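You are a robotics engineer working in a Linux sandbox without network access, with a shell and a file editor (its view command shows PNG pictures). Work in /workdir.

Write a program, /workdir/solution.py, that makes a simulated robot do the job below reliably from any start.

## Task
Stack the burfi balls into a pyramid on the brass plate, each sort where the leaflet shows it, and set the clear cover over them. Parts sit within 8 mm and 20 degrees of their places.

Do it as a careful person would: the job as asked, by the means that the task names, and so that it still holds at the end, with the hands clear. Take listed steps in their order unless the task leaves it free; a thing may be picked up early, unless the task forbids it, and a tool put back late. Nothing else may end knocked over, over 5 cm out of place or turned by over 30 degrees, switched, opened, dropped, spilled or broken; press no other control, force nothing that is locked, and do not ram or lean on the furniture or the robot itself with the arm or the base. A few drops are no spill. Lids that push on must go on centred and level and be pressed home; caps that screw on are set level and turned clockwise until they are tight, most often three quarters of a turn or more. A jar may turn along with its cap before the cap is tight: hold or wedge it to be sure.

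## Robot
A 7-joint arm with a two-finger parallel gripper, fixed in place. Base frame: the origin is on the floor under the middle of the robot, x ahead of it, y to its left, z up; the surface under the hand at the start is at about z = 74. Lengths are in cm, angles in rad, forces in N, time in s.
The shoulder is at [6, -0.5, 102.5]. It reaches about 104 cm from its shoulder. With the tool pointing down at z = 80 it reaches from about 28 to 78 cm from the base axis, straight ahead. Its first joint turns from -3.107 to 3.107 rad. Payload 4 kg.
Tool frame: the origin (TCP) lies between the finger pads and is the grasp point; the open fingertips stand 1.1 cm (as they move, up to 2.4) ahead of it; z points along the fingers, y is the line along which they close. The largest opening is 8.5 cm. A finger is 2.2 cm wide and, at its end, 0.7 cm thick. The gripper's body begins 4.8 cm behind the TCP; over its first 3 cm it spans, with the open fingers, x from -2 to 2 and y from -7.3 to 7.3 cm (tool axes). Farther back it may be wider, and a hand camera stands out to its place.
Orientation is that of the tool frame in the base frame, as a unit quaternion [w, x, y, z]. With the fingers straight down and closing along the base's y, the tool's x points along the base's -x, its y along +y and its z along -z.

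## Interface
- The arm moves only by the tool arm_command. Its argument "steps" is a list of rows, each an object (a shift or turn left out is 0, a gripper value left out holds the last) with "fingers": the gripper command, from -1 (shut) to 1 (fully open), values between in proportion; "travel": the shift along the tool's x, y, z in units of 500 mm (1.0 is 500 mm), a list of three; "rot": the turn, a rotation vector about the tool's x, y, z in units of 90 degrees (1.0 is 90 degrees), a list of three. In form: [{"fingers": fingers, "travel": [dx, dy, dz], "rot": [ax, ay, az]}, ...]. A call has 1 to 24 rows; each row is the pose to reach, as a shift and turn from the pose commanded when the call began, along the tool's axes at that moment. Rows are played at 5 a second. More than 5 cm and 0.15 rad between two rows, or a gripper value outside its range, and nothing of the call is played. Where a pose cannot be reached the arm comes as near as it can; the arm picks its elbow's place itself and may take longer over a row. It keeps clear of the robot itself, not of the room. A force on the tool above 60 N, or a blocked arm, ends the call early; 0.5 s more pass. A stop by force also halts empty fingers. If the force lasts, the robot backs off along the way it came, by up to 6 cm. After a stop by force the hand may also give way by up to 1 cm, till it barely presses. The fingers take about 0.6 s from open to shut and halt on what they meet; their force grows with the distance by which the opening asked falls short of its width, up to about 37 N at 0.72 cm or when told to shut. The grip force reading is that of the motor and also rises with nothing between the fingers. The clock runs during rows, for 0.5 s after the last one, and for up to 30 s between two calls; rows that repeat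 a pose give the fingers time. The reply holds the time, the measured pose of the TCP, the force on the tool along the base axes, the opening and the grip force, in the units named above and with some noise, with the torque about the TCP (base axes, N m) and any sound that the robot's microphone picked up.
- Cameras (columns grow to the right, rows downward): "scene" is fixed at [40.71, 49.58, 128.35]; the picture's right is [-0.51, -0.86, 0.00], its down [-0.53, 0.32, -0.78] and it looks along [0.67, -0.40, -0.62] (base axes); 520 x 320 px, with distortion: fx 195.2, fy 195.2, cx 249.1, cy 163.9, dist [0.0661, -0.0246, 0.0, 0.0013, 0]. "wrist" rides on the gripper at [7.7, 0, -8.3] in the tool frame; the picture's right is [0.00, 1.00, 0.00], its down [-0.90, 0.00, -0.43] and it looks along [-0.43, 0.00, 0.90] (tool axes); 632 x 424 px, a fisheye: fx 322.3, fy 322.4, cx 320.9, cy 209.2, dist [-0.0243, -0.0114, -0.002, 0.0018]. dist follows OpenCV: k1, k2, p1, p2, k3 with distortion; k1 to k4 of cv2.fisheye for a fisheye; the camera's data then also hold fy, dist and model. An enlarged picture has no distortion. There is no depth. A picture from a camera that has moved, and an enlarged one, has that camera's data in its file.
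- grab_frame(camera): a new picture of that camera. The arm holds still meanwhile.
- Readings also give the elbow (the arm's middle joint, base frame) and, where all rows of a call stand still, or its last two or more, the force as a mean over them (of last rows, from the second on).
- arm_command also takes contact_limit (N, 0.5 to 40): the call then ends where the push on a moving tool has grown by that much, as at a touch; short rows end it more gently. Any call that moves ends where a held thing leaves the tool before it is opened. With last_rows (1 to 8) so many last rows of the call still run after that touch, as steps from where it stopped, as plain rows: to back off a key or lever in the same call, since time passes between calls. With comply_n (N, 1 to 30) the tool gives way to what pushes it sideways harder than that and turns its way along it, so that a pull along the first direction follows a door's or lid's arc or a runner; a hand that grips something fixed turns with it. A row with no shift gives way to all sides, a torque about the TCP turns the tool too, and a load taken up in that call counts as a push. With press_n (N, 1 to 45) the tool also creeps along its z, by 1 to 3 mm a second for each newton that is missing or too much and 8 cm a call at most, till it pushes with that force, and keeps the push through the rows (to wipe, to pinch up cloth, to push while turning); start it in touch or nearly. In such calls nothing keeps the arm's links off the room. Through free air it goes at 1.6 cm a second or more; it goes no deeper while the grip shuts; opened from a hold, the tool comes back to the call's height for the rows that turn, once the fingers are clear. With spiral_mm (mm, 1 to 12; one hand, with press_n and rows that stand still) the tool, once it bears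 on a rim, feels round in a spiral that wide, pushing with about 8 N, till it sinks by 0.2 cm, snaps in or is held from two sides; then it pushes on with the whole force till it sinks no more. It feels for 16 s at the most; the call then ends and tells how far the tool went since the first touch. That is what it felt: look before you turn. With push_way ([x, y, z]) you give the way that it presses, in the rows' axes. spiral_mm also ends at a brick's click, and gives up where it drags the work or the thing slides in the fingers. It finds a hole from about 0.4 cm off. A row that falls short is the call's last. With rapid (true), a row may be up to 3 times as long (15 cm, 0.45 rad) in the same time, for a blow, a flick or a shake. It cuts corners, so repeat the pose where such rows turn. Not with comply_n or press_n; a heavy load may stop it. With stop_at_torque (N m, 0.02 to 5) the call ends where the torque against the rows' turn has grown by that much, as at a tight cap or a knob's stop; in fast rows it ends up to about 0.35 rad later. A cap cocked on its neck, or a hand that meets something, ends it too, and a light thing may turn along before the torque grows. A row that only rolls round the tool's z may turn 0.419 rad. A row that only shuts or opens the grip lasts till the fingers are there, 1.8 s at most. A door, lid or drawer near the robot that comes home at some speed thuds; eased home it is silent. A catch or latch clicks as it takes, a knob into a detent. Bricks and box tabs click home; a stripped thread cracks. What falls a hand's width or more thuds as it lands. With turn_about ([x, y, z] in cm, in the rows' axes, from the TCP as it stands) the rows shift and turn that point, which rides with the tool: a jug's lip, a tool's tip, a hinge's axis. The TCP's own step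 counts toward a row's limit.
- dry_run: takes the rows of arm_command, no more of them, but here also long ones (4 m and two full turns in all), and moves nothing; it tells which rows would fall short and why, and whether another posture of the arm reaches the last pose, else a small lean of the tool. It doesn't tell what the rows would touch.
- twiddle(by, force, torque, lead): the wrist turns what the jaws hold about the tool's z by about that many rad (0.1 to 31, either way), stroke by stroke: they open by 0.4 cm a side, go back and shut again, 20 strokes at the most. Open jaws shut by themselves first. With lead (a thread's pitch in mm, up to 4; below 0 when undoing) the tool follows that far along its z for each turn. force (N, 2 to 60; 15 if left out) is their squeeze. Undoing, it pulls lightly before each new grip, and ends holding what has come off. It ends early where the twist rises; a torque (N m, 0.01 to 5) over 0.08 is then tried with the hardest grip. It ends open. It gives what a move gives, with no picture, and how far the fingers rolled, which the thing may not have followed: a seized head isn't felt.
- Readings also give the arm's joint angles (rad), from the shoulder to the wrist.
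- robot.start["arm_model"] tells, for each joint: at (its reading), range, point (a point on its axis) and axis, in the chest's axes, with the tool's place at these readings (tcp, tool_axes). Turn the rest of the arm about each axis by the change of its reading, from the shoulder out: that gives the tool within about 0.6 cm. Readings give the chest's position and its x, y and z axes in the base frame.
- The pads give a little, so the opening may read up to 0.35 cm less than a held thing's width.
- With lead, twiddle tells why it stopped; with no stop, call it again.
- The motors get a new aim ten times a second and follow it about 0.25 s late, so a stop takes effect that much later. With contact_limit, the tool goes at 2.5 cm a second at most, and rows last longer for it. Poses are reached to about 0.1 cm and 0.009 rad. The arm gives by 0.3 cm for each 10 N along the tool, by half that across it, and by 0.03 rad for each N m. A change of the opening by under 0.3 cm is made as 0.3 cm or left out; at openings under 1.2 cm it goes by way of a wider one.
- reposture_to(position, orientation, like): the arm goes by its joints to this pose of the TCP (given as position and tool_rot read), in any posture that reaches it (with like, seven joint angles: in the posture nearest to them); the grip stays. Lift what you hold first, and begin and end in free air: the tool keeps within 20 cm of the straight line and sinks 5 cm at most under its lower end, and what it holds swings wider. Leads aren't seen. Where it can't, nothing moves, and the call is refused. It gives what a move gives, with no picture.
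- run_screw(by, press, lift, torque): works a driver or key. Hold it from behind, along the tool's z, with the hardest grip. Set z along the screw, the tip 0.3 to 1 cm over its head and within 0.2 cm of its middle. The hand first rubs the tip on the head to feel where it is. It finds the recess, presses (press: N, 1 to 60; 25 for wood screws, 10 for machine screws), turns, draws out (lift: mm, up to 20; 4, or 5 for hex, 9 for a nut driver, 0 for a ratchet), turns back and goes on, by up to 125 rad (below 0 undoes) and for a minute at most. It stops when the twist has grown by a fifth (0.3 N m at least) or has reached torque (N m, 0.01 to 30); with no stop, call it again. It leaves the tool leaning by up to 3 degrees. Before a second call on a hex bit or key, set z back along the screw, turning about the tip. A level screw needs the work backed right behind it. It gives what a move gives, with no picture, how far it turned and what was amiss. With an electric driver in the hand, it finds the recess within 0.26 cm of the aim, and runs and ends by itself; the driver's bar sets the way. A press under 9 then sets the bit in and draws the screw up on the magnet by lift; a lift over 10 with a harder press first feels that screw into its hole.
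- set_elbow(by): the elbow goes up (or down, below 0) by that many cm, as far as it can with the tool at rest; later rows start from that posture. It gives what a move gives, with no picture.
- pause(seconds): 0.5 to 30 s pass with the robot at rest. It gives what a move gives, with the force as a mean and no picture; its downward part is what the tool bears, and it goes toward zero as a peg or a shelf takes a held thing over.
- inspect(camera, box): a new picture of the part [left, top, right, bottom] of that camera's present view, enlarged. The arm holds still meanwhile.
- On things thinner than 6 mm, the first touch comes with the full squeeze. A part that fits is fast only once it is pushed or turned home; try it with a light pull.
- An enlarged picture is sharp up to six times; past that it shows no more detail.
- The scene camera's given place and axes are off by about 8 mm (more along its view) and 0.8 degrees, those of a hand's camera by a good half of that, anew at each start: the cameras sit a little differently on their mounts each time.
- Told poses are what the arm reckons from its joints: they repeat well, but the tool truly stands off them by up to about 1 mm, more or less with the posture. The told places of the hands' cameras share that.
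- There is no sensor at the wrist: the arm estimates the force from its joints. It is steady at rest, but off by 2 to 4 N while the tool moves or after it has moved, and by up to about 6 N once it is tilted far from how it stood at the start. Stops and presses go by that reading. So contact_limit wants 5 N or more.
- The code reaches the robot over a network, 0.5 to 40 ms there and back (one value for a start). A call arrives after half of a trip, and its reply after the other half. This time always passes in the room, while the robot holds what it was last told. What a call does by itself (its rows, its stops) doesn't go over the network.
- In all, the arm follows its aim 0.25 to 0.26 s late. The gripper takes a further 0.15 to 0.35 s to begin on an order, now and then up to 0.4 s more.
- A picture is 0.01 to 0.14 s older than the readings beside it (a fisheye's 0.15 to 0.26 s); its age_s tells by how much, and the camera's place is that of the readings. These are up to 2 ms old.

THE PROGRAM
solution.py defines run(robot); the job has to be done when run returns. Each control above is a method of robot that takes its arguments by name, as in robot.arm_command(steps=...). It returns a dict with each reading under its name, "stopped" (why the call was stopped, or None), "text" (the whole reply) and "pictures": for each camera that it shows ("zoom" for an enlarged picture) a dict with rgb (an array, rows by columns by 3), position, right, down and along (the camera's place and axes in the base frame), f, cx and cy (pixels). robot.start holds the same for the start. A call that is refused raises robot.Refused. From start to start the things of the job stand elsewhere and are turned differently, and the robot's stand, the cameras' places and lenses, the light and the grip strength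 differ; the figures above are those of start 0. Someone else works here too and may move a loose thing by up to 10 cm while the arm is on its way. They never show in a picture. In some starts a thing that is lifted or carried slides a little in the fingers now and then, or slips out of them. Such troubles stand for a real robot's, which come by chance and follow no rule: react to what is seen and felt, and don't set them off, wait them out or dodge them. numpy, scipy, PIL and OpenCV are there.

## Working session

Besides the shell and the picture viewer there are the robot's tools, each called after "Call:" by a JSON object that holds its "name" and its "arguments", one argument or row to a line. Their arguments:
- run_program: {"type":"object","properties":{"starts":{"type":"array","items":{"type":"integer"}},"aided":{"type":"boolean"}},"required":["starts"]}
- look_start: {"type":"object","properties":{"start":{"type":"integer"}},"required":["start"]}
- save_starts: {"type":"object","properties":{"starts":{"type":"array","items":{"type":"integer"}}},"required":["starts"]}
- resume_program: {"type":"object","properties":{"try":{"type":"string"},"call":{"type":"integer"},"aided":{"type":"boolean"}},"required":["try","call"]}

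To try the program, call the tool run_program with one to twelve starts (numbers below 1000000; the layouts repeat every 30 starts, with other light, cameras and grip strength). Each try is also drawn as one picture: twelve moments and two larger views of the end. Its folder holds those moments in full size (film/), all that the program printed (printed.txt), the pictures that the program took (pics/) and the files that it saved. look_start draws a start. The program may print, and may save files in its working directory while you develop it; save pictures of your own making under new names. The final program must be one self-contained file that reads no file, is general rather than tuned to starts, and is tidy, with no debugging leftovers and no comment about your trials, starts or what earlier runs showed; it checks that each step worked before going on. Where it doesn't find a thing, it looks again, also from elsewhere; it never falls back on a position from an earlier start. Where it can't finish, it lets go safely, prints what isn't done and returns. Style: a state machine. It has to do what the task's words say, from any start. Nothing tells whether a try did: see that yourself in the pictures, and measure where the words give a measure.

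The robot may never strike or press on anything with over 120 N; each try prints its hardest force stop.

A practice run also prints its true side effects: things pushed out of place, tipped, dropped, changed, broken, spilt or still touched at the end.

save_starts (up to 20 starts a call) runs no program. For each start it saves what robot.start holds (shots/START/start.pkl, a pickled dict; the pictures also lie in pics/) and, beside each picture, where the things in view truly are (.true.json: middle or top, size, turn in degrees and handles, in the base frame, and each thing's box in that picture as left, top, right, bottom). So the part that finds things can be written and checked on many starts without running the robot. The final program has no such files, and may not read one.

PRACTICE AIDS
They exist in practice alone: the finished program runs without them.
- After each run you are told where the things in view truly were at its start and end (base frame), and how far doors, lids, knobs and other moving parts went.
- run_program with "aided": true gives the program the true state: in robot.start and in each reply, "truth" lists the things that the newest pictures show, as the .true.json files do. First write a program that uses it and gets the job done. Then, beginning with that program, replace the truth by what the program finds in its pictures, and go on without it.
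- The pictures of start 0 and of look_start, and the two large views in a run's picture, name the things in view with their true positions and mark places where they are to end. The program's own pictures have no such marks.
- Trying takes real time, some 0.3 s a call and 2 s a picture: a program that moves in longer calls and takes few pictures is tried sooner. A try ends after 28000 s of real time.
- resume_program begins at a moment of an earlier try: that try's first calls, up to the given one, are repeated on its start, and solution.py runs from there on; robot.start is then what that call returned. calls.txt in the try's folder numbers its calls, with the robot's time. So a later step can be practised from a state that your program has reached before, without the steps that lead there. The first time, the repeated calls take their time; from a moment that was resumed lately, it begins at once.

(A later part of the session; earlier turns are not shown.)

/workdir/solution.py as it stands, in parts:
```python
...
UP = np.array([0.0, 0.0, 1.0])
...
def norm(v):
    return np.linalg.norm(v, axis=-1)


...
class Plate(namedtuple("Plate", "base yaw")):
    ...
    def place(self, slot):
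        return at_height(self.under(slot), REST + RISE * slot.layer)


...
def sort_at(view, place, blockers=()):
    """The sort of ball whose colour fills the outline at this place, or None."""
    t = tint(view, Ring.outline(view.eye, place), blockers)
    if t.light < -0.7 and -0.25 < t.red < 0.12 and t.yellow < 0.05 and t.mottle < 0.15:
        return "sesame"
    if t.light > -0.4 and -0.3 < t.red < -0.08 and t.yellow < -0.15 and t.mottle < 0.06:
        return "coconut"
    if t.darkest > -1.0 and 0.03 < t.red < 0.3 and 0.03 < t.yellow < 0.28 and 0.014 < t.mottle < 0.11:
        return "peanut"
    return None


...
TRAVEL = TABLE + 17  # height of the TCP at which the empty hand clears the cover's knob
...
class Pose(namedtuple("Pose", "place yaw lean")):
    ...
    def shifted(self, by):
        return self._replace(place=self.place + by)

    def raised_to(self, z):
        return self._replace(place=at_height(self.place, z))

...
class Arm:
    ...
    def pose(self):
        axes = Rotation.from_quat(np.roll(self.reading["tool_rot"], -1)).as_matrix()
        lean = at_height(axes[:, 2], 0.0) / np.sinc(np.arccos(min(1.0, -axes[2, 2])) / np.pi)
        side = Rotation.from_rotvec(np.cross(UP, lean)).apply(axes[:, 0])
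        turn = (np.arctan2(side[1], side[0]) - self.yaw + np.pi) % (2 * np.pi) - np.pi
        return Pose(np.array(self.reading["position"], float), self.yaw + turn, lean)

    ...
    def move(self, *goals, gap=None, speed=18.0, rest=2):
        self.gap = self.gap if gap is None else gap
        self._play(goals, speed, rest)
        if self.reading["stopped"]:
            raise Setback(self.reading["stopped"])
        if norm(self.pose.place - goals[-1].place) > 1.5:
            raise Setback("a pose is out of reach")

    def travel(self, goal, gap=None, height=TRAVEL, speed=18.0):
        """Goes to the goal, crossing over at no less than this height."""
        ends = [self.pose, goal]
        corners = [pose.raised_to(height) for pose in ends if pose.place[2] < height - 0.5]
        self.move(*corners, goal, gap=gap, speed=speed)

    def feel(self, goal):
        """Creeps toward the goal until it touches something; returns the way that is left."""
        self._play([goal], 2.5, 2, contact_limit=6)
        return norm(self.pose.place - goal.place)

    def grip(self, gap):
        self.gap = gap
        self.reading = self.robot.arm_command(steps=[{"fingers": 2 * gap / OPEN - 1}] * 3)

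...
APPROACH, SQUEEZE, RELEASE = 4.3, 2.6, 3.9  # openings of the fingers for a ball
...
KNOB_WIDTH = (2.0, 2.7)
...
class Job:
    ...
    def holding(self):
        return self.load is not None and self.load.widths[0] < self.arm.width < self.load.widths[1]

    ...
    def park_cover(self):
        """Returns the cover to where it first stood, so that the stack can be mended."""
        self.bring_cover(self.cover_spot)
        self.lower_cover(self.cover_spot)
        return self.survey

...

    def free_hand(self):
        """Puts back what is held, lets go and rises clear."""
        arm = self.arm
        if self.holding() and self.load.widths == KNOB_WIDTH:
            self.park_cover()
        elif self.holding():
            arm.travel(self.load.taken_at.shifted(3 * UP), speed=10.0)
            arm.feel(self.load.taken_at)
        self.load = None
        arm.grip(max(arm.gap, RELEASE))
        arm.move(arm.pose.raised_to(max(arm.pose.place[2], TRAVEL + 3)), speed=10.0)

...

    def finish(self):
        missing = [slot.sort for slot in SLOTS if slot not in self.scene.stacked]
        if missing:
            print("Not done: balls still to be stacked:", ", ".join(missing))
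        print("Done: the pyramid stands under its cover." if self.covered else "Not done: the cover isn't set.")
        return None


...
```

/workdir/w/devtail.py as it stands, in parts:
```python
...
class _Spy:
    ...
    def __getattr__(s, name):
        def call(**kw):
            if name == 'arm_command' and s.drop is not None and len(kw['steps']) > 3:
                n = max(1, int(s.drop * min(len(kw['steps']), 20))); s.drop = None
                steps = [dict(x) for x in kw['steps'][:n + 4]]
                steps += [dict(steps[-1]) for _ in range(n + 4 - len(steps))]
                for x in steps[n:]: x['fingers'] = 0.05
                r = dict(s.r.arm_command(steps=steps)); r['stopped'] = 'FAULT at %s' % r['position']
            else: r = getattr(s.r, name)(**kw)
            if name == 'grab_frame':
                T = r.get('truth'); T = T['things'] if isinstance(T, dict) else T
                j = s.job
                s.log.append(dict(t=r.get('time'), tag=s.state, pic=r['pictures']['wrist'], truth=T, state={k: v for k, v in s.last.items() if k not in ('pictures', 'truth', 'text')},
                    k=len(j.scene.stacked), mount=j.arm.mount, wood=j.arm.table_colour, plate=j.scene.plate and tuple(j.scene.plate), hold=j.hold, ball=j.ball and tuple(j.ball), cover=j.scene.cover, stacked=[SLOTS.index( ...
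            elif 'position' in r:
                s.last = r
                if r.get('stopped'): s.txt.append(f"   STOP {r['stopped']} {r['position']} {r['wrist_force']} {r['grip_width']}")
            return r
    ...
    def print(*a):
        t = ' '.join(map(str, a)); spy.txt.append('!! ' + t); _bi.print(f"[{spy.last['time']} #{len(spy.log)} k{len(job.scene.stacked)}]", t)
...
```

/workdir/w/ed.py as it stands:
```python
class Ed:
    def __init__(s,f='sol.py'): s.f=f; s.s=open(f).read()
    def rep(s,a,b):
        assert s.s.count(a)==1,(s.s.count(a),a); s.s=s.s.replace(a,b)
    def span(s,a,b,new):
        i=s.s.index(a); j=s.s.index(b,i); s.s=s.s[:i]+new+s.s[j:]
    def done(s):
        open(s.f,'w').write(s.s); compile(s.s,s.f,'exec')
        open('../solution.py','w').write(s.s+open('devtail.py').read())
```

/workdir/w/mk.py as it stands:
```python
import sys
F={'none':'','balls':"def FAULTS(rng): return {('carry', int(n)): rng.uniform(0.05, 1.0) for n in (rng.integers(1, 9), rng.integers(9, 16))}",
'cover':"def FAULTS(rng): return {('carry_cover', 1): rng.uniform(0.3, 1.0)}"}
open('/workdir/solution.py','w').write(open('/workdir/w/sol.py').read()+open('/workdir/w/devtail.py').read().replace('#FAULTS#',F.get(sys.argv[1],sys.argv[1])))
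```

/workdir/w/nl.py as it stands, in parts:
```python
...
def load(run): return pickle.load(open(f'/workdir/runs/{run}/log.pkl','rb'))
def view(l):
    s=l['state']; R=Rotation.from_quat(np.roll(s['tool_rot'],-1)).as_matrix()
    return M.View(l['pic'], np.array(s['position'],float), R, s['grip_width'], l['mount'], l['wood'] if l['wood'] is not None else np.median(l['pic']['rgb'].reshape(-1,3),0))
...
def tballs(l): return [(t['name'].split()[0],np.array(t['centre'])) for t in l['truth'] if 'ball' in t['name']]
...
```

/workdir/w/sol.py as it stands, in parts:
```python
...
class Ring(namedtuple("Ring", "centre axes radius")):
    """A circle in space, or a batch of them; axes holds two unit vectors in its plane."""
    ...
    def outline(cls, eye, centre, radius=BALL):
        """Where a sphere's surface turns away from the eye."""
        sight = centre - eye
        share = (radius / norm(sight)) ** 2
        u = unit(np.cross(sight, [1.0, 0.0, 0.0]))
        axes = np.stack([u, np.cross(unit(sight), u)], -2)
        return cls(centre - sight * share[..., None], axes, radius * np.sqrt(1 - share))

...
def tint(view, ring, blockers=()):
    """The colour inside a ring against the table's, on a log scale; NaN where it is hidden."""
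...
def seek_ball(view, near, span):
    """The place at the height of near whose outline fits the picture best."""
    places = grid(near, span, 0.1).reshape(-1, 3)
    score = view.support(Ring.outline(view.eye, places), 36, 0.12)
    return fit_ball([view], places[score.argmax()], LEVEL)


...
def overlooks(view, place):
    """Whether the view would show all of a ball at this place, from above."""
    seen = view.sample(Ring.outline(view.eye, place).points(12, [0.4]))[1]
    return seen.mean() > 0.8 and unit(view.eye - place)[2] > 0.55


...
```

View /workdir/w/a.png

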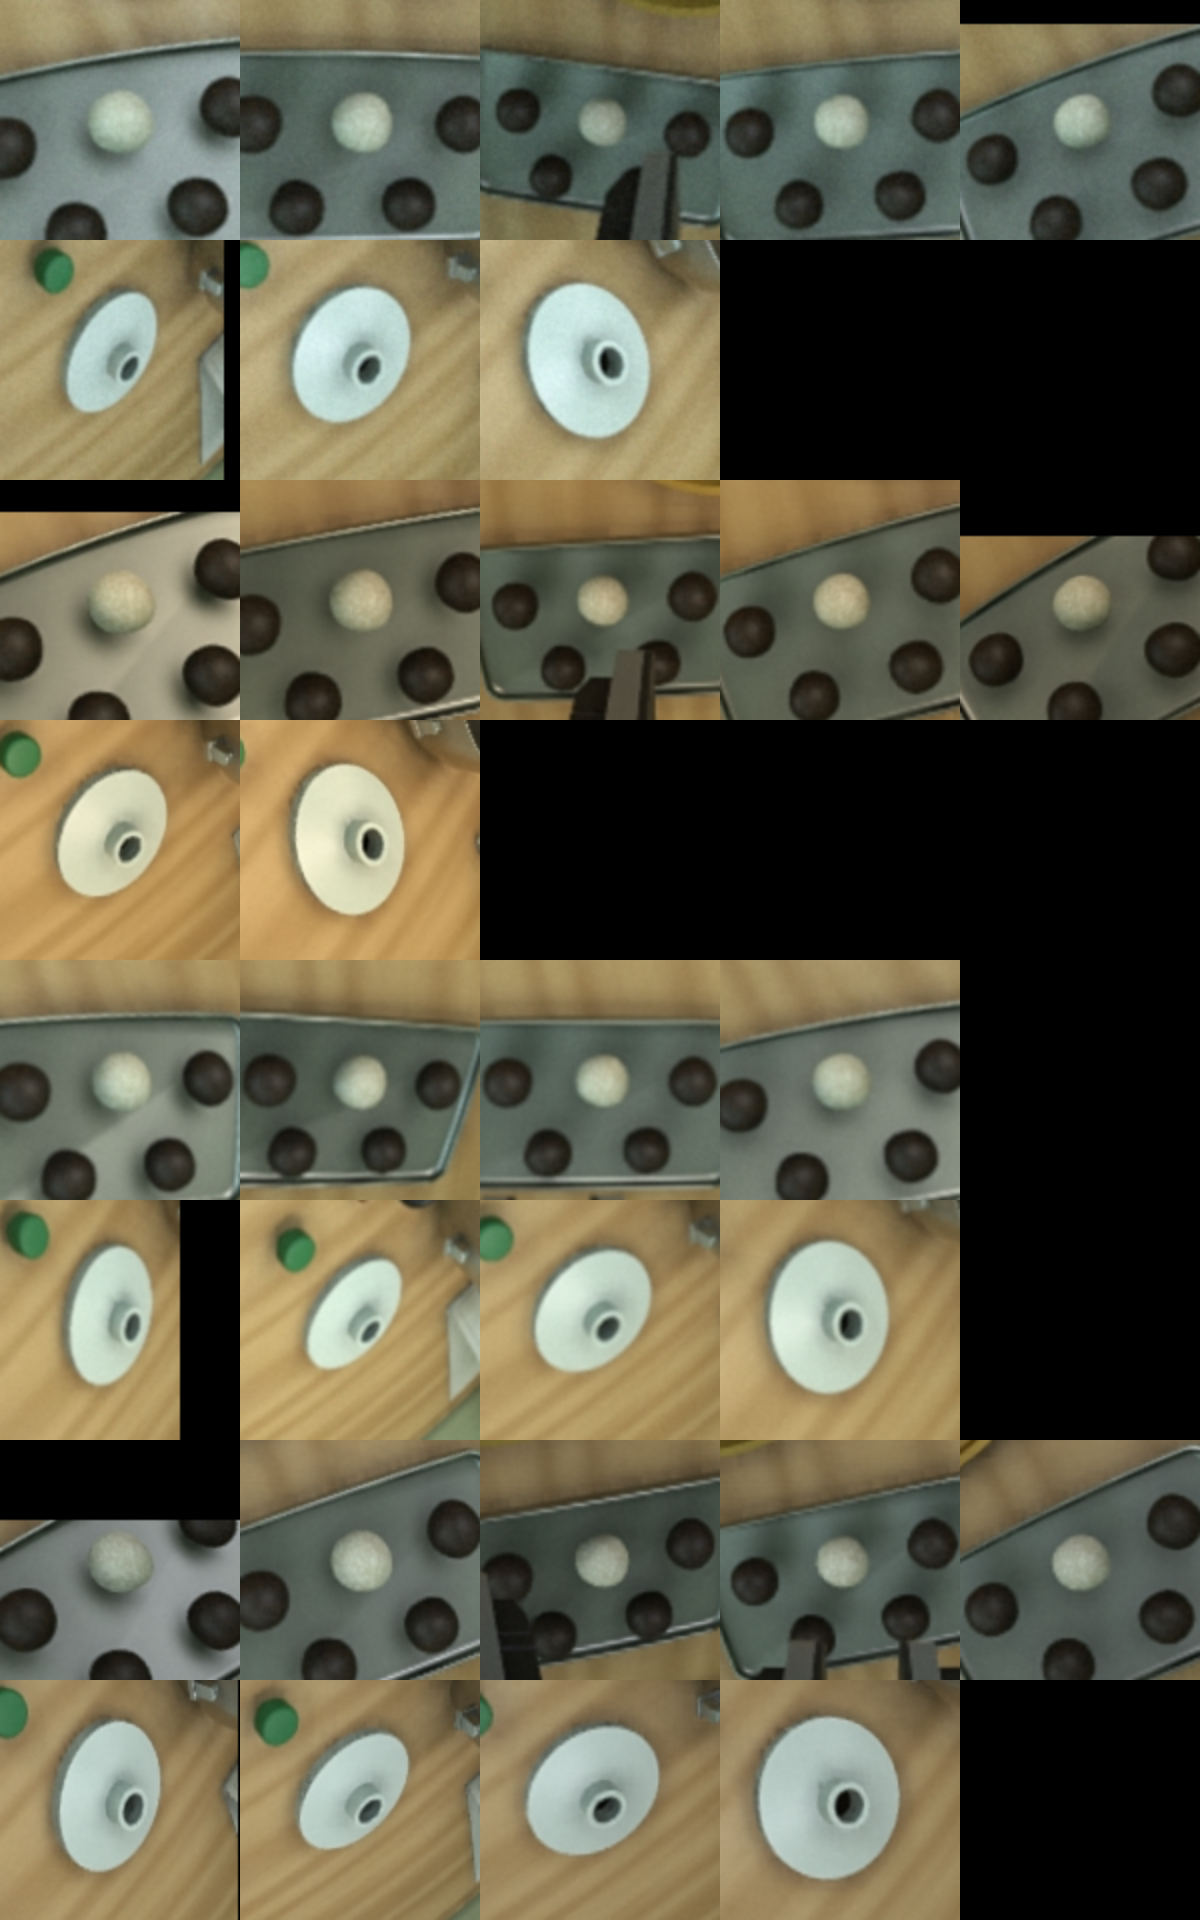

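```bash
cd /workdir/w && cat > d19.py <<'EOF'
from nl import *
import glob
R={}
for run in sorted(glob.glob('../runs/01[12]_*/log.pkl')):
    L=load(run.split('/')[-2])
    for l in L:
        if l['tag'] not in ('aim','survey','check_stack','review'): continue
        c=[p for s,p in tballs(l) if s=='coconut']
        if not c: continue
        if l['tag']=='aim' and l['ball'][0]!='coconut': continue
        if l['tag'] in('check_stack','review') and c[0][2]<79: continue
        v=view(l)
        if not M.overlooks(v,c[0]): continue
        t=M.tint(v,M.Ring.outline(v.eye,M.seek_ball(v,c[0],.2)))
        R.setdefault(l['tag'],[]).append([*t,t.light-t.darkest])
for k,v in R.items(): v=np.array(v); print(k,len(v),'\n min',np.nanmin(v,0),'\n max',np.nanmax(v,0),np.sort(v[:,-1])[-5:])
EOF
python d19.py
```

```text
survey 275 
 min [ 0.04 -0.19 -0.31  0.01 -0.63  0.24] 
 max [ 0.45 -0.14 -0.24  0.05  0.17  0.68] [0.6  0.62 0.62 0.67 0.68]
aim 38 
 min [ 0.11 -0.21 -0.31  0.01 -0.26  0.23] 
 max [ 0.39 -0.16 -0.24  0.03  0.13  0.45] [0.38 0.38 0.39 0.39 0.45]
check_stack 19 
 min [ 0.14 -0.19 -0.31  0.01 -0.09  0.21] 
 max [ 0.47 -0.14 -0.24  0.02  0.25  0.36] [0.25 0.25 0.26 0.27 0.36]
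review 3 
 min [ 0.34 -0.18 -0.3   0.01  0.09  0.22] 
 max [ 0.44 -0.16 -0.29  0.02  0.2   0.24] [0.22 0.23 0.24]
```

```bash
cd /workdir/w && python - <<'EOF'
from ed import Ed
e=Ed()
e.rep('''    if t.light > -0.4 and -0.3 < t.red < -0.08 and t.yellow < -0.15 and t.mottle < 0.06:
        return "coconut"
''','''    if t.light > -0.4 and -0.3 < t.red < -0.08 and t.yellow < -0.15 and t.mottle < 0.06:
        return "coconut" if t.darkest > t.light - 0.7 else None
''')
e.span('''    def free_hand(self):''','''    def finish(self):''','''    def put_back(self):
        """Returns what is held to where it was taken."""
        if self.holding() and self.load.widths == KNOB_WIDTH:
            self.park_cover()
        elif self.holding():
            self.arm.travel(self.load.taken_at.shifted(3 * UP), speed=10.0)
            self.arm.feel(self.load.taken_at)

    def put_down(self):
        """Lowers what is still held until it touches down, wherever that is."""
        if self.holding():
            self.arm.feel(self.arm.pose.raised_to(self.load.taken_at.place[2]))

    def let_go(self):
        arm, self.load = self.arm, None
        arm.grip(max(arm.gap, RELEASE))
        arm.move(arm.pose.raised_to(max(arm.pose.place[2], TRAVEL + 3)), speed=10.0)

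    def recover(self):
        self.put_back()
        self.let_go()
        self.robot.pause(seconds=2)
        return self.find_plate

    def give_up(self):
        for step in (self.put_back, self.put_down, self.let_go):
            try:
                step()
            except (Setback, self.robot.Refused) as setback:
                print(f"{step.__name__}: {setback}")
        return self.finish

''')
e.done()
s=open('devtail.py').read()
s=s.replace('''            if name == 'arm_command' and s.drop is not None and len(kw['steps']) > 3:
                n = max(1, int(s.drop * min(len(kw['steps']), 20))); s.drop = None
''','''            n = None
            if name == 'arm_command' and s.drop is not None and len(kw['steps']) > 3:
                if s.drop <= 1: n = max(1, int(s.drop * min(len(kw['steps']), 20)))
                else:
                    P = s.job.arm.pose; cov = [P.place + P.axes @ (50 * np.array(x['travel']) + s.job.hold) for x in kw['steps']]
                    n = next((min(i, 20) for i, p in enumerate(cov) if norm((p - s.job.scene.plate.base)[:2]) < s.drop), None)
            if n is not None:
                s.drop = None
''')
open('devtail.py','w').write(s)
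EOF
python mk.py "def FAULTS(rng): return {('carry_cover', 1): rng.choice([34, 30, 26, 22, 18, 14, 9, 5, 2])}"; python -c "import ast;ast.parse(open('../solution.py').read())"
```

```text
(no output)
```

Call:
{"name": "run_program", "arguments": {
  "starts": [68,69,70,71,72,73,74,75,76,77],
  "aided": true
}}

```text
start 68: the program ran to its end; ended at 611 s after 371 calls; force stops 0; side effects: none; picture: runs/013_start68/film.png
truly, at the start (base frame, cm): brass plate middle [59.9, 14.5, 74.8], turned 0.0 degrees; peanut burfi ball middle [53.8, 46.8, 76.0], turned 85.0 degrees; peanut burfi ball middle [59.3, 46.0, 76.0], turned 37.0 degrees; peanut burfi ball middle [65.1, 44.8, 76.0], turned -83.0 degrees; peanut burfi ball middle [52.5, 40.8, 76.0], turned -17.0 degrees; peanut burfi ball middle [58.7, 39.9, 76.0], turned -138.0 degrees; sesame burfi ball middle [50.3, -8.2, 76.0], turned -72.0 degrees; sesame burfi ball middle [53.7, -12.8, 76.0], turned 102.0 degrees; sesame burfi ball middle [60.2, -11.3, 76.0], turned 38.0 degrees; sesame burfi ball middle [61.9, -5.9, 76.0], turned -25.0 degrees; peanut burfi ball middle [64.2, 38.6, 76.0], turned 76.0 degrees; peanut burfi ball middle [51.1, 35.2, 76.0], turned 99.0 degrees; peanut burfi ball middle [57.5, 34.2, 76.0], turned -78.0 degrees; peanut burfi ball middle [63.3, 32.8, 76.0], turned -19.0 degrees; coconut burfi ball middle [56.1, -7.0, 76.0], turned -151.0 degrees; clear cover middle [57.5, -31.0, 80.1], turned -69.0 degrees
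truly, at the end (base frame, cm): brass plate middle [59.9, 14.5, 74.8], turned 0.0 degrees; peanut burfi ball middle [58.1, 16.3, 78.0], turned 38.0 degrees; peanut burfi ball middle [61.7, 12.7, 77.9], turned -5.0 degrees; peanut burfi ball middle [58.1, 12.7, 78.0], turned -106.0 degrees; peanut burfi ball middle [61.7, 16.3, 78.0], turned -12.0 degrees; peanut burfi ball middle [59.9, 10.9, 76.0], turned 160.0 degrees; sesame burfi ball middle [63.5, 10.9, 76.0], turned -92.0 degrees; sesame burfi ball middle [56.3, 10.9, 76.0], turned 0.0 degrees; sesame burfi ball middle [56.3, 18.1, 76.0], turned 19.0 degrees; sesame burfi ball middle [63.5, 18.1, 76.0], turned -140.0 degrees; peanut burfi ball middle [59.9, 18.1, 76.0], turned 12.0 degrees; peanut burfi ball middle [56.3, 14.5, 76.0], turned 75.0 degrees; peanut burfi ball middle [63.5, 14.5, 76.0], turned -103.0 degrees; coconut burfi ball middle [59.9, 14.5, 79.9], turned -128.0 degrees; clear cover middle [59.9, 14.5, 80.5], turned -18.0 degrees; steel tray middle [58.4, 40.0, 74.6], turned -101.0 degrees
[500.9 #114 k14] carry_cover: FAULT at [58.77, 4.17, 96.01]
[611.4 #143 k14] Done: the pyramid stands under its cover.

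start 69: the program ran to its end; ended at 659 s after 408 calls; force stops 0; side effects: none; picture: runs/013_start69/film.png
truly, at the start (base frame, cm): brass plate middle [52.1, 12.6, 74.8], turned -86.0 degrees; peanut burfi ball middle [42.7, 41.7, 76.0], turned 94.0 degrees; peanut burfi ball middle [48.2, 41.8, 76.0], turned 46.0 degrees; peanut burfi ball middle [54.2, 41.5, 76.0], turned -74.0 degrees; peanut burfi ball middle [42.4, 35.5, 76.0], turned -7.0 degrees; peanut burfi ball middle [48.6, 35.7, 76.0], turned -129.0 degrees; sesame burfi ball middle [51.3, -5.2, 76.0], turned -82.0 degrees; sesame burfi ball middle [53.9, -10.3, 76.0], turned 93.0 degrees; sesame burfi ball middle [60.5, -9.9, 76.0], turned 29.0 degrees; sesame burfi ball middle [63.2, -4.9, 76.0], turned -35.0 degrees; peanut burfi ball middle [54.3, 35.3, 76.0], turned 86.0 degrees; peanut burfi ball middle [41.9, 29.8, 76.0], turned 108.0 degrees; peanut burfi ball middle [48.4, 29.8, 76.0], turned -69.0 degrees; peanut burfi ball middle [54.4, 29.4, 76.0], turned -10.0 degrees; coconut burfi ball middle [57.3, -5.0, 76.0], turned -161.0 degrees; clear cover middle [77.7, -28.1, 80.1], turned -58.0 degrees
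truly, at the end (base frame, cm): brass plate middle [52.1, 12.6, 74.8], turned -86.0 degrees; peanut burfi ball middle [50.1, 14.3, 77.9], turned 55.0 degrees; peanut burfi ball middle [54.0, 10.9, 78.0], turned 3.0 degrees; peanut burfi ball middle [50.3, 10.6, 78.0], turned -162.0 degrees; peanut burfi ball middle [53.7, 14.5, 77.9], turned -91.0 degrees; peanut burfi ball middle [52.3, 9.0, 76.0], turned 171.0 degrees; sesame burfi ball middle [55.4, 16.4, 76.0], turned 168.0 degrees; sesame burfi ball middle [48.2, 15.9, 76.0], turned 78.0 degrees; sesame burfi ball middle [48.7, 8.7, 76.0], turned -81.0 degrees; peanut burfi ball middle [51.8, 16.2, 76.0], turned 27.0 degrees; peanut burfi ball middle [48.5, 12.3, 76.0], turned 84.0 degrees; peanut burfi ball middle [55.6, 12.9, 76.0], turned -94.0 degrees; coconut burfi ball middle [52.0, 12.6, 79.9], turned 133.0 degrees; clear cover middle [52.0, 12.8, 80.5], turned -21.0 degrees; steel tray middle [48.3, 35.7, 74.6], turned -92.0 degrees; steel tray middle [57.2, -7.5, 74.6], turned -88.0 degrees
[490.2 #114 k14] carry_cover: stopped in row 5: the held thing left the tool; the commanded pose is now the measured one
[591.7 #139 k14] carry_cover: FAULT at [51.7, 12.45, 96.16]
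[658.9 #161 k14] Done: the pyramid stands under its cover.

start 70: the program ran to its end; ended at 603 s after 370 calls; force stops 0; side effects: none; picture: runs/013_start70/film.png
truly, at the start (base frame, cm): brass plate middle [56.3, 7.9, 74.8], turned 4.0 degrees; peanut burfi ball middle [45.5, 41.5, 76.0], turned 66.0 degrees; peanut burfi ball middle [50.5, 39.0, 76.0], turned 18.0 degrees; peanut burfi ball middle [55.7, 36.0, 76.0], turned -102.0 degrees; peanut burfi ball middle [42.4, 36.2, 76.0], turned -35.0 degrees; peanut burfi ball middle [48.0, 33.4, 76.0], turned -156.0 degrees; sesame burfi ball middle [52.7, -8.8, 76.0], turned -83.0 degrees; sesame burfi ball middle [55.2, -13.9, 76.0], turned 91.0 degrees; sesame burfi ball middle [61.8, -13.8, 76.0], turned 27.0 degrees; sesame burfi ball middle [64.6, -8.8, 76.0], turned -36.0 degrees; peanut burfi ball middle [52.8, 30.4, 76.0], turned 58.0 degrees; peanut burfi ball middle [39.2, 31.3, 76.0], turned 80.0 degrees; peanut burfi ball middle [45.0, 28.3, 76.0], turned -96.0 degrees; peanut burfi ball middle [50.1, 25.2, 76.0], turned -38.0 degrees; coconut burfi ball middle [58.7, -8.7, 76.0], turned -162.0 degrees; clear cover middle [42.6, -36.2, 80.1], turned 124.0 degrees
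truly, at the end (base frame, cm): brass plate middle [56.4, 7.9, 74.8], turned 4.0 degrees; peanut burfi ball middle [54.4, 9.5, 77.9], turned 25.0 degrees; peanut burfi ball middle [58.3, 6.2, 77.9], turned -29.0 degrees; peanut burfi ball middle [56.6, 4.2, 76.0], turned -165.0 degrees; peanut burfi ball middle [54.7, 5.9, 77.9], turned -122.0 degrees; peanut burfi ball middle [56.1, 11.5, 76.0], turned 140.0 degrees; sesame burfi ball middle [59.7, 11.7, 76.0], turned 170.0 degrees; sesame burfi ball middle [52.5, 11.2, 76.0], turned 81.0 degrees; sesame burfi ball middle [53.0, 4.0, 76.0], turned -75.0 degrees; sesame burfi ball middle [60.2, 4.5, 76.0], turned -55.0 degrees; peanut burfi ball middle [60.0, 8.1, 76.0], turned 34.0 degrees; peanut burfi ball middle [58.0, 9.8, 77.9], turned -7.0 degrees; peanut burfi ball middle [52.7, 7.6, 76.0], turned -118.0 degrees; coconut burfi ball middle [56.3, 7.8, 79.9], turned 138.0 degrees; clear cover middle [56.6, 8.0, 81.1], turned -177.0 degrees; steel tray middle [58.5, -11.2, 74.6], turned -90.0 degrees
[489.8 #114 k14] carry_cover: FAULT at [47.97, -14.2, 95.9]
[603.2 #143 k14] Done: the pyramid stands under its cover.

start 71: the program ran to its end; ended at 993 s after 644 calls; force stops 0; side effects: none; picture: runs/013_start71/film.png
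truly, at the start (base frame, cm): brass plate middle [71.2, 7.7, 74.8], turned -93.0 degrees; peanut burfi ball middle [55.7, 36.5, 76.0], turned 107.0 degrees; peanut burfi ball middle [61.1, 37.9, 76.0], turned 59.0 degrees; peanut burfi ball middle [67.0, 39.0, 76.0], turned -61.0 degrees; peanut burfi ball middle [56.8, 30.5, 76.0], turned 6.0 degrees; peanut burfi ball middle [62.8, 32.1, 76.0], turned -115.0 degrees; sesame burfi ball middle [57.1, -9.3, 76.0], turned -81.0 degrees; sesame burfi ball middle [59.8, -14.3, 76.0], turned 93.0 degrees; sesame burfi ball middle [66.4, -13.9, 76.0], turned 29.0 degrees; sesame burfi ball middle [69.0, -8.8, 76.0], turned -34.0 degrees; peanut burfi ball middle [68.4, 32.9, 76.0], turned 99.0 degrees; peanut burfi ball middle [57.6, 24.7, 76.0], turned 121.0 degrees; peanut burfi ball middle [63.9, 26.3, 76.0], turned -56.0 degrees; peanut burfi ball middle [69.8, 27.2, 76.0], turned 3.0 degrees; coconut burfi ball middle [63.1, -9.0, 76.0], turned -160.0 degrees; clear cover middle [86.6, -24.5, 80.1], turned 159.0 degrees
truly, at the end (base frame, cm): brass plate middle [71.2, 7.7, 74.8], turned -93.0 degrees; peanut burfi ball middle [69.4, 9.5, 78.0], turned 54.0 degrees; peanut burfi ball middle [73.0, 5.7, 78.0], turned 3.0 degrees; peanut burfi ball middle [69.3, 5.9, 77.9], turned -161.0 degrees; peanut burfi ball middle [73.1, 9.4, 77.9], turned -84.0 degrees; peanut burfi ball middle [71.0, 4.1, 76.0], turned -180.0 degrees; sesame burfi ball middle [74.6, 3.9, 76.0], turned -104.0 degrees; sesame burfi ball middle [67.4, 4.2, 76.0], turned -12.0 degrees; sesame burfi ball middle [67.8, 11.4, 76.0], turned 3.0 degrees; sesame burfi ball middle [74.9, 11.1, 76.0], turned -152.0 degrees; peanut burfi ball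 middle [71.3, 11.3, 76.0], turned 33.0 degrees; peanut burfi ball middle [67.6, 7.9, 76.0], turned 95.0 degrees; peanut burfi ball middle [74.8, 7.4, 76.0], turned -82.0 degrees; coconut burfi ball middle [71.2, 7.6, 79.8], turned 122.0 degrees; clear cover middle [67.3, -3.8, 82.8], turned -172.0 degrees; steel tray middle [63.0, -11.5, 74.6], turned -88.0 degrees
[490.3 #114 k14] pick_cover: the knob isn't between the fingers
[588.0 #139 k14] carry_cover: FAULT at [70.27, 4.83, 96.35]
[656.6 #161 k14] check_cover: the cover isn't seen on the plate
[722.6 #183 k14] check_cover: the cover isn't seen on the plate
[788.3 #205 k14] check_cover: the cover isn't seen on the plate
[856.2 #227 k14] check_cover: the cover isn't seen on the plate
[922.9 #249 k14] check_cover: the cover isn't seen on the plate
[990.3 #271 k14] check_cover: the cover isn't seen on the plate
[993.2 #271 k14] Not done: the cover isn't set.

start 72: the program ran to its end; ended at 602 s after 371 calls; force stops 0; side effects: none; picture: runs/013_start72/film.png
truly, at the start (base frame, cm): brass plate middle [63.0, 2.8, 74.8], turned -85.0 degrees; peanut burfi ball middle [50.3, 35.0, 76.0], turned 115.0 degrees; peanut burfi ball middle [55.5, 37.1, 76.0], turned 67.0 degrees; peanut burfi ball middle [61.2, 39.0, 76.0], turned -53.0 degrees; peanut burfi ball middle [52.3, 29.2, 76.0], turned 13.0 degrees; peanut burfi ball middle [58.0, 31.5, 76.0], turned -108.0 degrees; sesame burfi ball middle [50.9, -14.6, 76.0], turned -89.0 degrees; sesame burfi ball middle [52.9, -19.9, 76.0], turned 86.0 degrees; sesame burfi ball middle [59.5, -20.4, 76.0], turned 21.0 degrees; sesame burfi ball middle [62.7, -15.7, 76.0], turned -42.0 degrees; peanut burfi ball middle [63.4, 33.1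, 76.0], turned 107.0 degrees; peanut burfi ball middle [53.8, 23.6, 76.0], turned 129.0 degrees; peanut burfi ball middle [59.9, 25.9, 76.0], turned -48.0 degrees; peanut burfi ball middle [65.6, 27.7, 76.0], turned 11.0 degrees; coconut burfi ball middle [56.9, -15.0, 76.0], turned -168.0 degrees; clear cover middle [53.8, -37.1, 80.1], turned -17.0 degrees
truly, at the end (base frame, cm): brass plate middle [63.0, 2.8, 74.8], turned -85.0 degrees; peanut burfi ball middle [61.3, 0.8, 77.9], turned 23.0 degrees; peanut burfi ball middle [65.0, 1.1, 78.0], turned 27.0 degrees; peanut burfi ball middle [61.1, 4.4, 78.0], turned -91.0 degrees; peanut burfi ball middle [62.7, 6.4, 76.0], turned -41.0 degrees; peanut burfi ball middle [63.3, -0.8, 76.0], turned -167.0 degrees; sesame burfi ball middle [66.9, -0.5, 76.0], turned -95.0 degrees; sesame burfi ball middle [59.7, -1.1, 76.0], turned -6.0 degrees; sesame burfi ball middle [59.1, 6.1, 76.0], turned 14.0 degrees; sesame burfi ball middle [66.3, 6.7, 76.0], turned -141.0 degrees; peanut burfi ball middle [64.7, 4.7, 78.0], turned 18.0 degrees; peanut burfi ball middle [66.6, 3.1, 76.0], turned -63.0 degrees; peanut burfi ball middle [59.4, 2.5, 76.0], turned -7.0 degrees; coconut burfi ball middle [63.0, 2.8, 79.9], turned 140.0 degrees; clear cover middle [63.0, 2.9, 80.5], turned 22.0 degrees; steel tray middle [56.4, -17.5, 74.6], turned -96.0 degrees
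[489.7 #114 k14] carry_cover: FAULT at [58.43, -12.58, 95.97]
[602.2 #143 k14] Done: the pyramid stands under its cover.

start 73: the program ran to its end; ended at 987 s after 641 calls; force stops 0; side effects: none; picture: runs/013_start73/film.png
truly, at the start (base frame, cm): brass plate middle [46.2, 7.7, 74.8], turned -98.0 degrees; peanut burfi ball middle [55.3, 41.6, 76.0], turned 98.0 degrees; peanut burfi ball middle [60.8, 42.2, 76.0], turned 50.0 degrees; peanut burfi ball middle [66.8, 42.3, 76.0], turned -70.0 degrees; peanut burfi ball middle [55.5, 35.5, 76.0], turned -3.0 degrees; peanut burfi ball middle [61.6, 36.1, 76.0], turned -124.0 degrees; sesame burfi ball middle [57.3, -10.9, 76.0], turned -99.0 degrees; sesame burfi ball middle [58.4, -16.5, 76.0], turned 76.0 degrees; sesame burfi ball middle [64.8, -18.1, 76.0], turned 11.0 degrees; sesame burfi ball middle [68.8, -14.1, 76.0], turned -52.0 degrees; peanut burfi ball middle [67.3, 36.1, 76.0], turned 90.0 degrees; peanut burfi ball middle [55.4, 29.7, 76.0], turned 112.0 degrees; peanut burfi ball middle [61.8, 30.2, 76.0], turned -65.0 degrees; peanut burfi ball middle [67.8, 30.2, 76.0], turned -6.0 degrees; coconut burfi ball middle [63.1, -12.4, 76.0], turned -178.0 degrees; clear cover middle [52.0, -37.5, 80.1], turned 142.0 degrees
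truly, at the end (base frame, cm): brass plate middle [46.2, 7.7, 74.8], turned -98.0 degrees; peanut burfi ball middle [48.3, 9.2, 77.9], turned 91.0 degrees; peanut burfi ball middle [47.8, 5.6, 78.0], turned -2.0 degrees; peanut burfi ball middle [44.7, 9.7, 77.9], turned -142.0 degrees; peanut burfi ball middle [42.7, 8.2, 76.0], turned -41.0 degrees; peanut burfi ball middle [45.8, 4.1, 76.0], turned 165.0 degrees; sesame burfi ball middle [50.3, 10.8, 76.0], turned 144.0 degrees; sesame burfi ball middle [49.3, 3.6, 76.0], turned 52.0 degrees; sesame burfi ball middle [42.2, 4.6, 76.0], turned -99.0 degrees; sesame burfi ball middle [43.2, 11.8, 76.0], turned -77.0 degrees; peanut burfi ball middle [44.2, 6.1, 77.9], turned 82.0 degrees; peanut burfi ball middle [46.3, 7.7, 76.0], turned 59.0 degrees; peanut burfi ball middle [49.8, 7.2, 76.0], turned -104.0 degrees; peanut burfi ball middle [46.7, 11.3, 76.0], turned -75.0 degrees; coconut burfi ball middle [46.3, 7.6, 79.9], turned -160.0 degrees; clear cover middle [45.6, 2.3, 81.9], turned -177.0 degrees
[506.1 #114 k14] carry_cover: FAULT at [45.74, 1.35, 96.13]
[575.8 #136 k14] check_cover: the cover isn't seen on the plate
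[644.7 #158 k14] check_cover: the cover isn't seen on the plate
[711.6 #180 k14] check_cover: the cover isn't seen on the plate
[780.2 #202 k14] check_cover: the cover isn't seen on the plate
[849.0 #224 k14] check_cover: the cover isn't seen on the plate
[916.1 #246 k14] check_cover: the cover isn't seen on the plate
[983.9 #268 k14] check_cover: the cover isn't seen on the plate
[986.8 #268 k14] Not done: the cover isn't set.

start 74: the program ran to its end; ended at 1066 s after 660 calls; force stops 0; side effects: none; picture: runs/013_start74/film.png
truly, at the start (base frame, cm): brass plate middle [60.7, 3.6, 74.8], turned -88.0 degrees; peanut burfi ball middle [49.7, 35.2, 76.0], turned 112.0 degrees; peanut burfi ball middle [55.0, 37.1, 76.0], turned 64.0 degrees; peanut burfi ball middle [60.8, 38.7, 76.0], turned -56.0 degrees; peanut burfi ball middle [51.4, 29.3, 76.0], turned 11.0 degrees; peanut burfi ball middle [57.2, 31.4, 76.0], turned -111.0 degrees; sesame burfi ball middle [54.4, -13.6, 76.0], turned -79.0 degrees; sesame burfi ball middle [57.3, -18.5, 76.0], turned 96.0 degrees; sesame burfi ball middle [63.9, -17.8, 76.0], turned 32.0 degrees; sesame burfi ball middle [66.3, -12.6, 76.0], turned -32.0 degrees; peanut burfi ball middle [62.7, 32.7, 76.0], turned 104.0 degrees; peanut burfi ball middle [52.6, 23.7, 76.0], turned 126.0 degrees; peanut burfi ball middle [58.8, 25.7, 76.0], turned -51.0 degrees; peanut burfi ball middle [64.6, 27.1, 76.0], turned 8.0 degrees; coconut burfi ball middle [60.4, -13.0, 76.0], turned -158.0 degrees; clear cover middle [56.7, -39.2, 80.1], turned -158.0 degrees
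truly, at the end (base frame, cm): brass plate middle [60.7, 3.6, 74.8], turned -88.0 degrees; peanut burfi ball middle [58.9, 1.7, 77.9], turned 22.0 degrees; peanut burfi ball middle [62.6, 1.8, 77.9], turned 20.0 degrees; peanut burfi ball middle [58.8, 5.3, 78.0], turned -96.0 degrees; peanut burfi ball middle [60.6, 7.2, 76.0], turned -49.0 degrees; peanut burfi ball middle [60.8, 0.0, 76.0], turned -170.0 degrees; sesame burfi ball middle [64.4, 0.1, 76.0], turned -88.0 degrees; sesame burfi ball middle [57.2, -0.2, 76.0], turned 1.0 degrees; sesame burfi ball middle [57.0, 7.0, 76.0], turned 21.0 degrees; sesame burfi ball middle [64.2, 7.3, 76.0], turned -141.0 degrees; peanut burfi ball middle [62.4, 5.4, 77.9], turned 15.0 degrees; peanut burfi ball middle [60.7, 3.6, 76.0], turned 71.0 degrees; peanut burfi ball middle [64.3, 3.7, 76.0], turned -72.0 degrees; peanut burfi ball middle [57.1, 3.4, 76.0], turned -15.0 degrees; coconut burfi ball middle [60.6, 3.6, 79.9], turned 135.0 degrees; clear cover middle [56.7, -18.7, 81.2], turned -137.0 degrees
[499.5 #114 k14] carry_cover: FAULT at [57.96, -12.2, 96.03]
[583.5 #138 k14] aim_cover: the cover isn't where it was
[651.6 #160 k14] check_cover: the cover isn't seen on the plate
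[730.8 #184 k14] aim_cover: the cover isn't where it was
[812.7 #208 k14] aim_cover: the cover isn't where it was
[898.3 #232 k14] aim_cover: the cover isn't where it was
[979.8 #256 k14] aim_cover: the cover isn't where it was
[1063.3 #280 k14] aim_cover: the cover isn't where it was
[1065.7 #280 k14] Not done: the cover isn't set.

start 75: the program ran to its end; ended at 978 s after 637 calls; force stops 0; side effects: none; picture: runs/013_start75/film.png
truly, at the start (base frame, cm): brass plate middle [61.6, 7.8, 74.8], turned 171.0 degrees; peanut burfi ball middle [40.3, 38.8, 76.0], turned 94.0 degrees; peanut burfi ball middle [45.8, 39.0, 76.0], turned 46.0 degrees; peanut burfi ball middle [51.8, 38.7, 76.0], turned -74.0 degrees; peanut burfi ball middle [40.0, 32.7, 76.0], turned -7.0 degrees; peanut burfi ball middle [46.2, 32.9, 76.0], turned -129.0 degrees; sesame burfi ball middle [54.4, -9.9, 76.0], turned -84.0 degrees; sesame burfi ball middle [56.8, -15.0, 76.0], turned 91.0 degrees; sesame burfi ball middle [63.4, -14.9, 76.0], turned 26.0 degrees; sesame burfi ball middle [66.2, -9.9, 76.0], turned -37.0 degrees; peanut burfi ball middle [51.8, 32.5, 76.0], turned 86.0 degrees; peanut burfi ball middle [39.5, 26.9, 76.0], turned 108.0 degrees; peanut burfi ball middle [46.0, 27.0, 76.0], turned -69.0 degrees; peanut burfi ball middle [52.0, 26.6, 76.0], turned -10.0 degrees; coconut burfi ball middle [60.3, -9.8, 76.0], turned -163.0 degrees; clear cover middle [65.6, -33.0, 80.1], turned 179.0 degrees
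truly, at the end (base frame, cm): brass plate middle [61.6, 7.8, 74.8], turned 171.0 degrees; peanut burfi ball middle [60.1, 9.8, 77.9], turned 39.0 degrees; peanut burfi ball middle [63.1, 5.7, 77.9], turned -6.0 degrees; peanut burfi ball middle [63.7, 9.3, 77.9], turned -84.0 degrees; peanut burfi ball middle [59.5, 6.3, 77.9], turned -16.0 degrees; peanut burfi ball middle [61.0, 4.2, 76.0], turned 159.0 degrees; sesame burfi ball middle [64.6, 3.7, 76.0], turned -113.0 degrees; sesame burfi ball middle [57.5, 4.8, 76.0], turned -23.0 degrees; sesame burfi ball middle [58.6, 11.9, 76.0], turned 3.0 degrees; sesame burfi ball middle [65.7, 10.8, 76.0], turned -155.0 degrees; peanut burfi ball middle [58.0, 8.4, 76.0], turned 54.0 degrees; peanut burfi ball middle [62.2, 11.4, 76.0], turned 29.0 degrees; peanut burfi ball middle [65.2, 7.2, 76.0], turned -113.0 degrees; coconut burfi ball middle [61.6, 7.8, 79.8], turned -149.0 degrees; clear cover middle [60.8, 2.4, 81.9], turned -147.0 degrees; leaflet middle [86.6, 9.5, 87.3], turned -86.0 degrees
[502.6 #114 k14] carry_cover: FAULT at [61.5, 5.24, 95.89]
[572.6 #136 k14] check_cover: the cover isn't seen on the plate
[641.1 #158 k14] check_cover: the cover isn't seen on the plate
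[706.6 #180 k14] check_cover: the cover isn't seen on the plate
[773.1 #202 k14] check_cover: the cover isn't seen on the plate
[841.2 #224 k14] check_cover: the cover isn't seen on the plate
[907.1 #246 k14] check_cover: the cover isn't seen on the plate
[975.2 #268 k14] check_cover: the cover isn't seen on the plate
[978.1 #268 k14] Not done: the cover isn't set.

start 76: the program ran to its end; ended at 967 s after 636 calls; force stops 0; side effects: none; picture: runs/013_start76/film.png
truly, at the start (base frame, cm): brass plate middle [67.5, 6.9, 74.8], turned -90.0 degrees; peanut burfi ball middle [54.1, 37.7, 76.0], turned 107.0 degrees; peanut burfi ball middle [59.5, 39.2, 76.0], turned 60.0 degrees; peanut burfi ball middle [65.4, 40.3, 76.0], turned -61.0 degrees; peanut burfi ball middle [55.3, 31.7, 76.0], turned 6.0 degrees; peanut burfi ball middle [61.3, 33.3, 76.0], turned -115.0 degrees; sesame burfi ball middle [55.4, -9.3, 76.0], turned -93.0 degrees; sesame burfi ball middle [57.0, -14.8, 76.0], turned 82.0 degrees; sesame burfi ball middle [63.5, -15.7, 76.0], turned 18.0 degrees; sesame burfi ball middle [67.1, -11.2, 76.0], turned -46.0 degrees; peanut burfi ball middle [66.9, 34.2, 76.0], turned 99.0 degrees; peanut burfi ball middle [56.2, 26.0, 76.0], turned 122.0 degrees; peanut burfi ball middle [62.5, 27.5, 76.0], turned -55.0 degrees; peanut burfi ball middle [68.4, 28.5, 76.0], turned 4.0 degrees; coconut burfi ball middle [61.2, -10.2, 76.0], turned -172.0 degrees; clear cover middle [61.4, -36.6, 80.1], turned 81.0 degrees
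truly, at the end (base frame, cm): brass plate middle [67.5, 6.9, 74.8], turned -90.0 degrees; peanut burfi ball middle [69.4, 5.1, 77.9], turned 60.0 degrees; peanut burfi ball middle [65.7, 5.1, 77.9], turned -33.0 degrees; peanut burfi ball middle [65.7, 8.7, 77.9], turned -106.0 degrees; peanut burfi ball middle [69.4, 8.7, 77.9], turned -82.0 degrees; peanut burfi ball middle [67.6, 10.5, 76.0], turned -177.0 degrees; sesame burfi ball middle [71.2, 3.3, 76.0], turned -114.0 degrees; sesame burfi ball middle [63.9, 3.3, 76.0], turned -24.0 degrees; sesame burfi ball middle [64.0, 10.6, 76.0], turned 0.0 degrees; sesame burfi ball middle [71.2, 10.5, 76.0], turned -149.0 degrees; peanut burfi ball middle [67.5, 3.3, 76.0], turned 42.0 degrees; peanut burfi ball middle [63.9, 6.9, 76.0], turned 102.0 degrees; peanut burfi ball middle [71.2, 6.9, 76.0], turned -29.0 degrees; coconut burfi ball middle [67.6, 6.9, 79.8], turned 121.0 degrees; clear cover middle [66.0, 1.8, 81.9], turned 109.0 degrees; leaflet middle [91.2, 3.7, 87.3], turned -91.0 degrees
[494.9 #114 k14] carry_cover: FAULT at [67.11, 4.33, 96.24]
[563.7 #136 k14] check_cover: the cover isn't seen on the plate
[631.6 #158 k14] check_cover: the cover isn't seen on the plate
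[697.0 #180 k14] check_cover: the cover isn't seen on the plate
[763.8 #202 k14] check_cover: the cover isn't seen on the plate
[832.0 #224 k14] check_cover: the cover isn't seen on the plate
[897.6 #246 k14] check_cover: the cover isn't seen on the plate
[964.1 #268 k14] check_cover: the cover isn't seen on the plate
[967.1 #268 k14] Not done: the cover isn't set.

start 77: the program ran to its end; ended at 965 s after 634 calls; force stops 0; side effects: none; picture: runs/013_start77/film.png
truly, at the start (base frame, cm): brass plate middle [55.9, 3.0, 74.8], turned 179.0 degrees; peanut burfi ball middle [54.1, 34.2, 76.0], turned 79.0 degrees; peanut burfi ball middle [59.5, 32.9, 76.0], turned 31.0 degrees; peanut burfi ball middle [65.2, 31.1, 76.0], turned -89.0 degrees; peanut burfi ball middle [52.3, 28.3, 76.0], turned -22.0 degrees; peanut burfi ball middle [58.3, 26.9, 76.0], turned -143.0 degrees; sesame burfi ball middle [49.7, -13.7, 76.0], turned -99.0 degrees; sesame burfi ball middle [50.7, -19.3, 76.0], turned 75.0 degrees; sesame burfi ball middle [57.1, -21.0, 76.0], turned 11.0 degrees; sesame burfi ball middle [61.1, -17.0, 76.0], turned -53.0 degrees; peanut burfi ball middle [63.6, 25.0, 76.0], turned 71.0 degrees; peanut burfi ball middle [50.3, 22.9, 76.0], turned 93.0 degrees; peanut burfi ball middle [56.6, 21.2, 76.0], turned -83.0 degrees; peanut burfi ball middle [62.2, 19.3, 76.0], turned -25.0 degrees; coconut burfi ball middle [55.5, -15.3, 76.0], turned -179.0 degrees; clear cover middle [61.0, -39.9, 80.1], turned -56.0 degrees
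truly, at the end (base frame, cm): brass plate middle [55.9, 3.0, 74.8], turned 179.0 degrees; peanut burfi ball middle [54.2, 4.8, 78.1], turned 28.0 degrees; peanut burfi ball middle [57.7, 1.1, 78.0], turned -12.0 degrees; peanut burfi ball middle [54.0, 1.2, 78.0], turned 177.0 degrees; peanut burfi ball middle [57.8, 4.8, 77.9], turned -111.0 degrees; peanut burfi ball middle [55.8, -0.6, 76.0], turned 157.0 degrees; sesame burfi ball middle [59.6, 6.6, 76.0], turned 157.0 degrees; sesame burfi ball middle [52.4, 6.6, 76.0], turned 66.0 degrees; sesame burfi ball middle [52.2, -0.6, 76.0], turned -90.0 degrees; sesame burfi ball middle [59.5, -0.7, 76.0], turned -63.0 degrees; peanut burfi ball middle [56.0, 6.6, 76.0], turned 10.0 degrees; peanut burfi ball middle [52.3, 3.0, 76.0], turned 67.0 degrees; peanut burfi ball middle [59.5, 2.9, 76.0], turned -107.0 degrees; coconut burfi ball middle [55.9, 2.9, 79.9], turned 127.0 degrees; clear cover middle [59.2, -0.8, 82.0], turned -32.0 degrees; steel tray middle [58.0, 26.9, 74.6], turned -107.0 degrees
[496.4 #114 k14] carry_cover: FAULT at [55.77, 0.44, 96.26]
[563.9 #136 k14] check_cover: the cover isn't seen on the plate
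[630.7 #158 k14] check_cover: the cover isn't seen on the plate
[695.7 #180 k14] check_cover: the cover isn't seen on the plate
[762.4 #202 k14] check_cover: the cover isn't seen on the plate
[829.8 #224 k14] check_cover: the cover isn't seen on the plate
[894.8 #246 k14] check_cover: the cover isn't seen on the plate
[961.7 #268 k14] check_cover: the cover isn't seen on the plate
[964.6 #268 k14] Not done: the cover isn't set.
```

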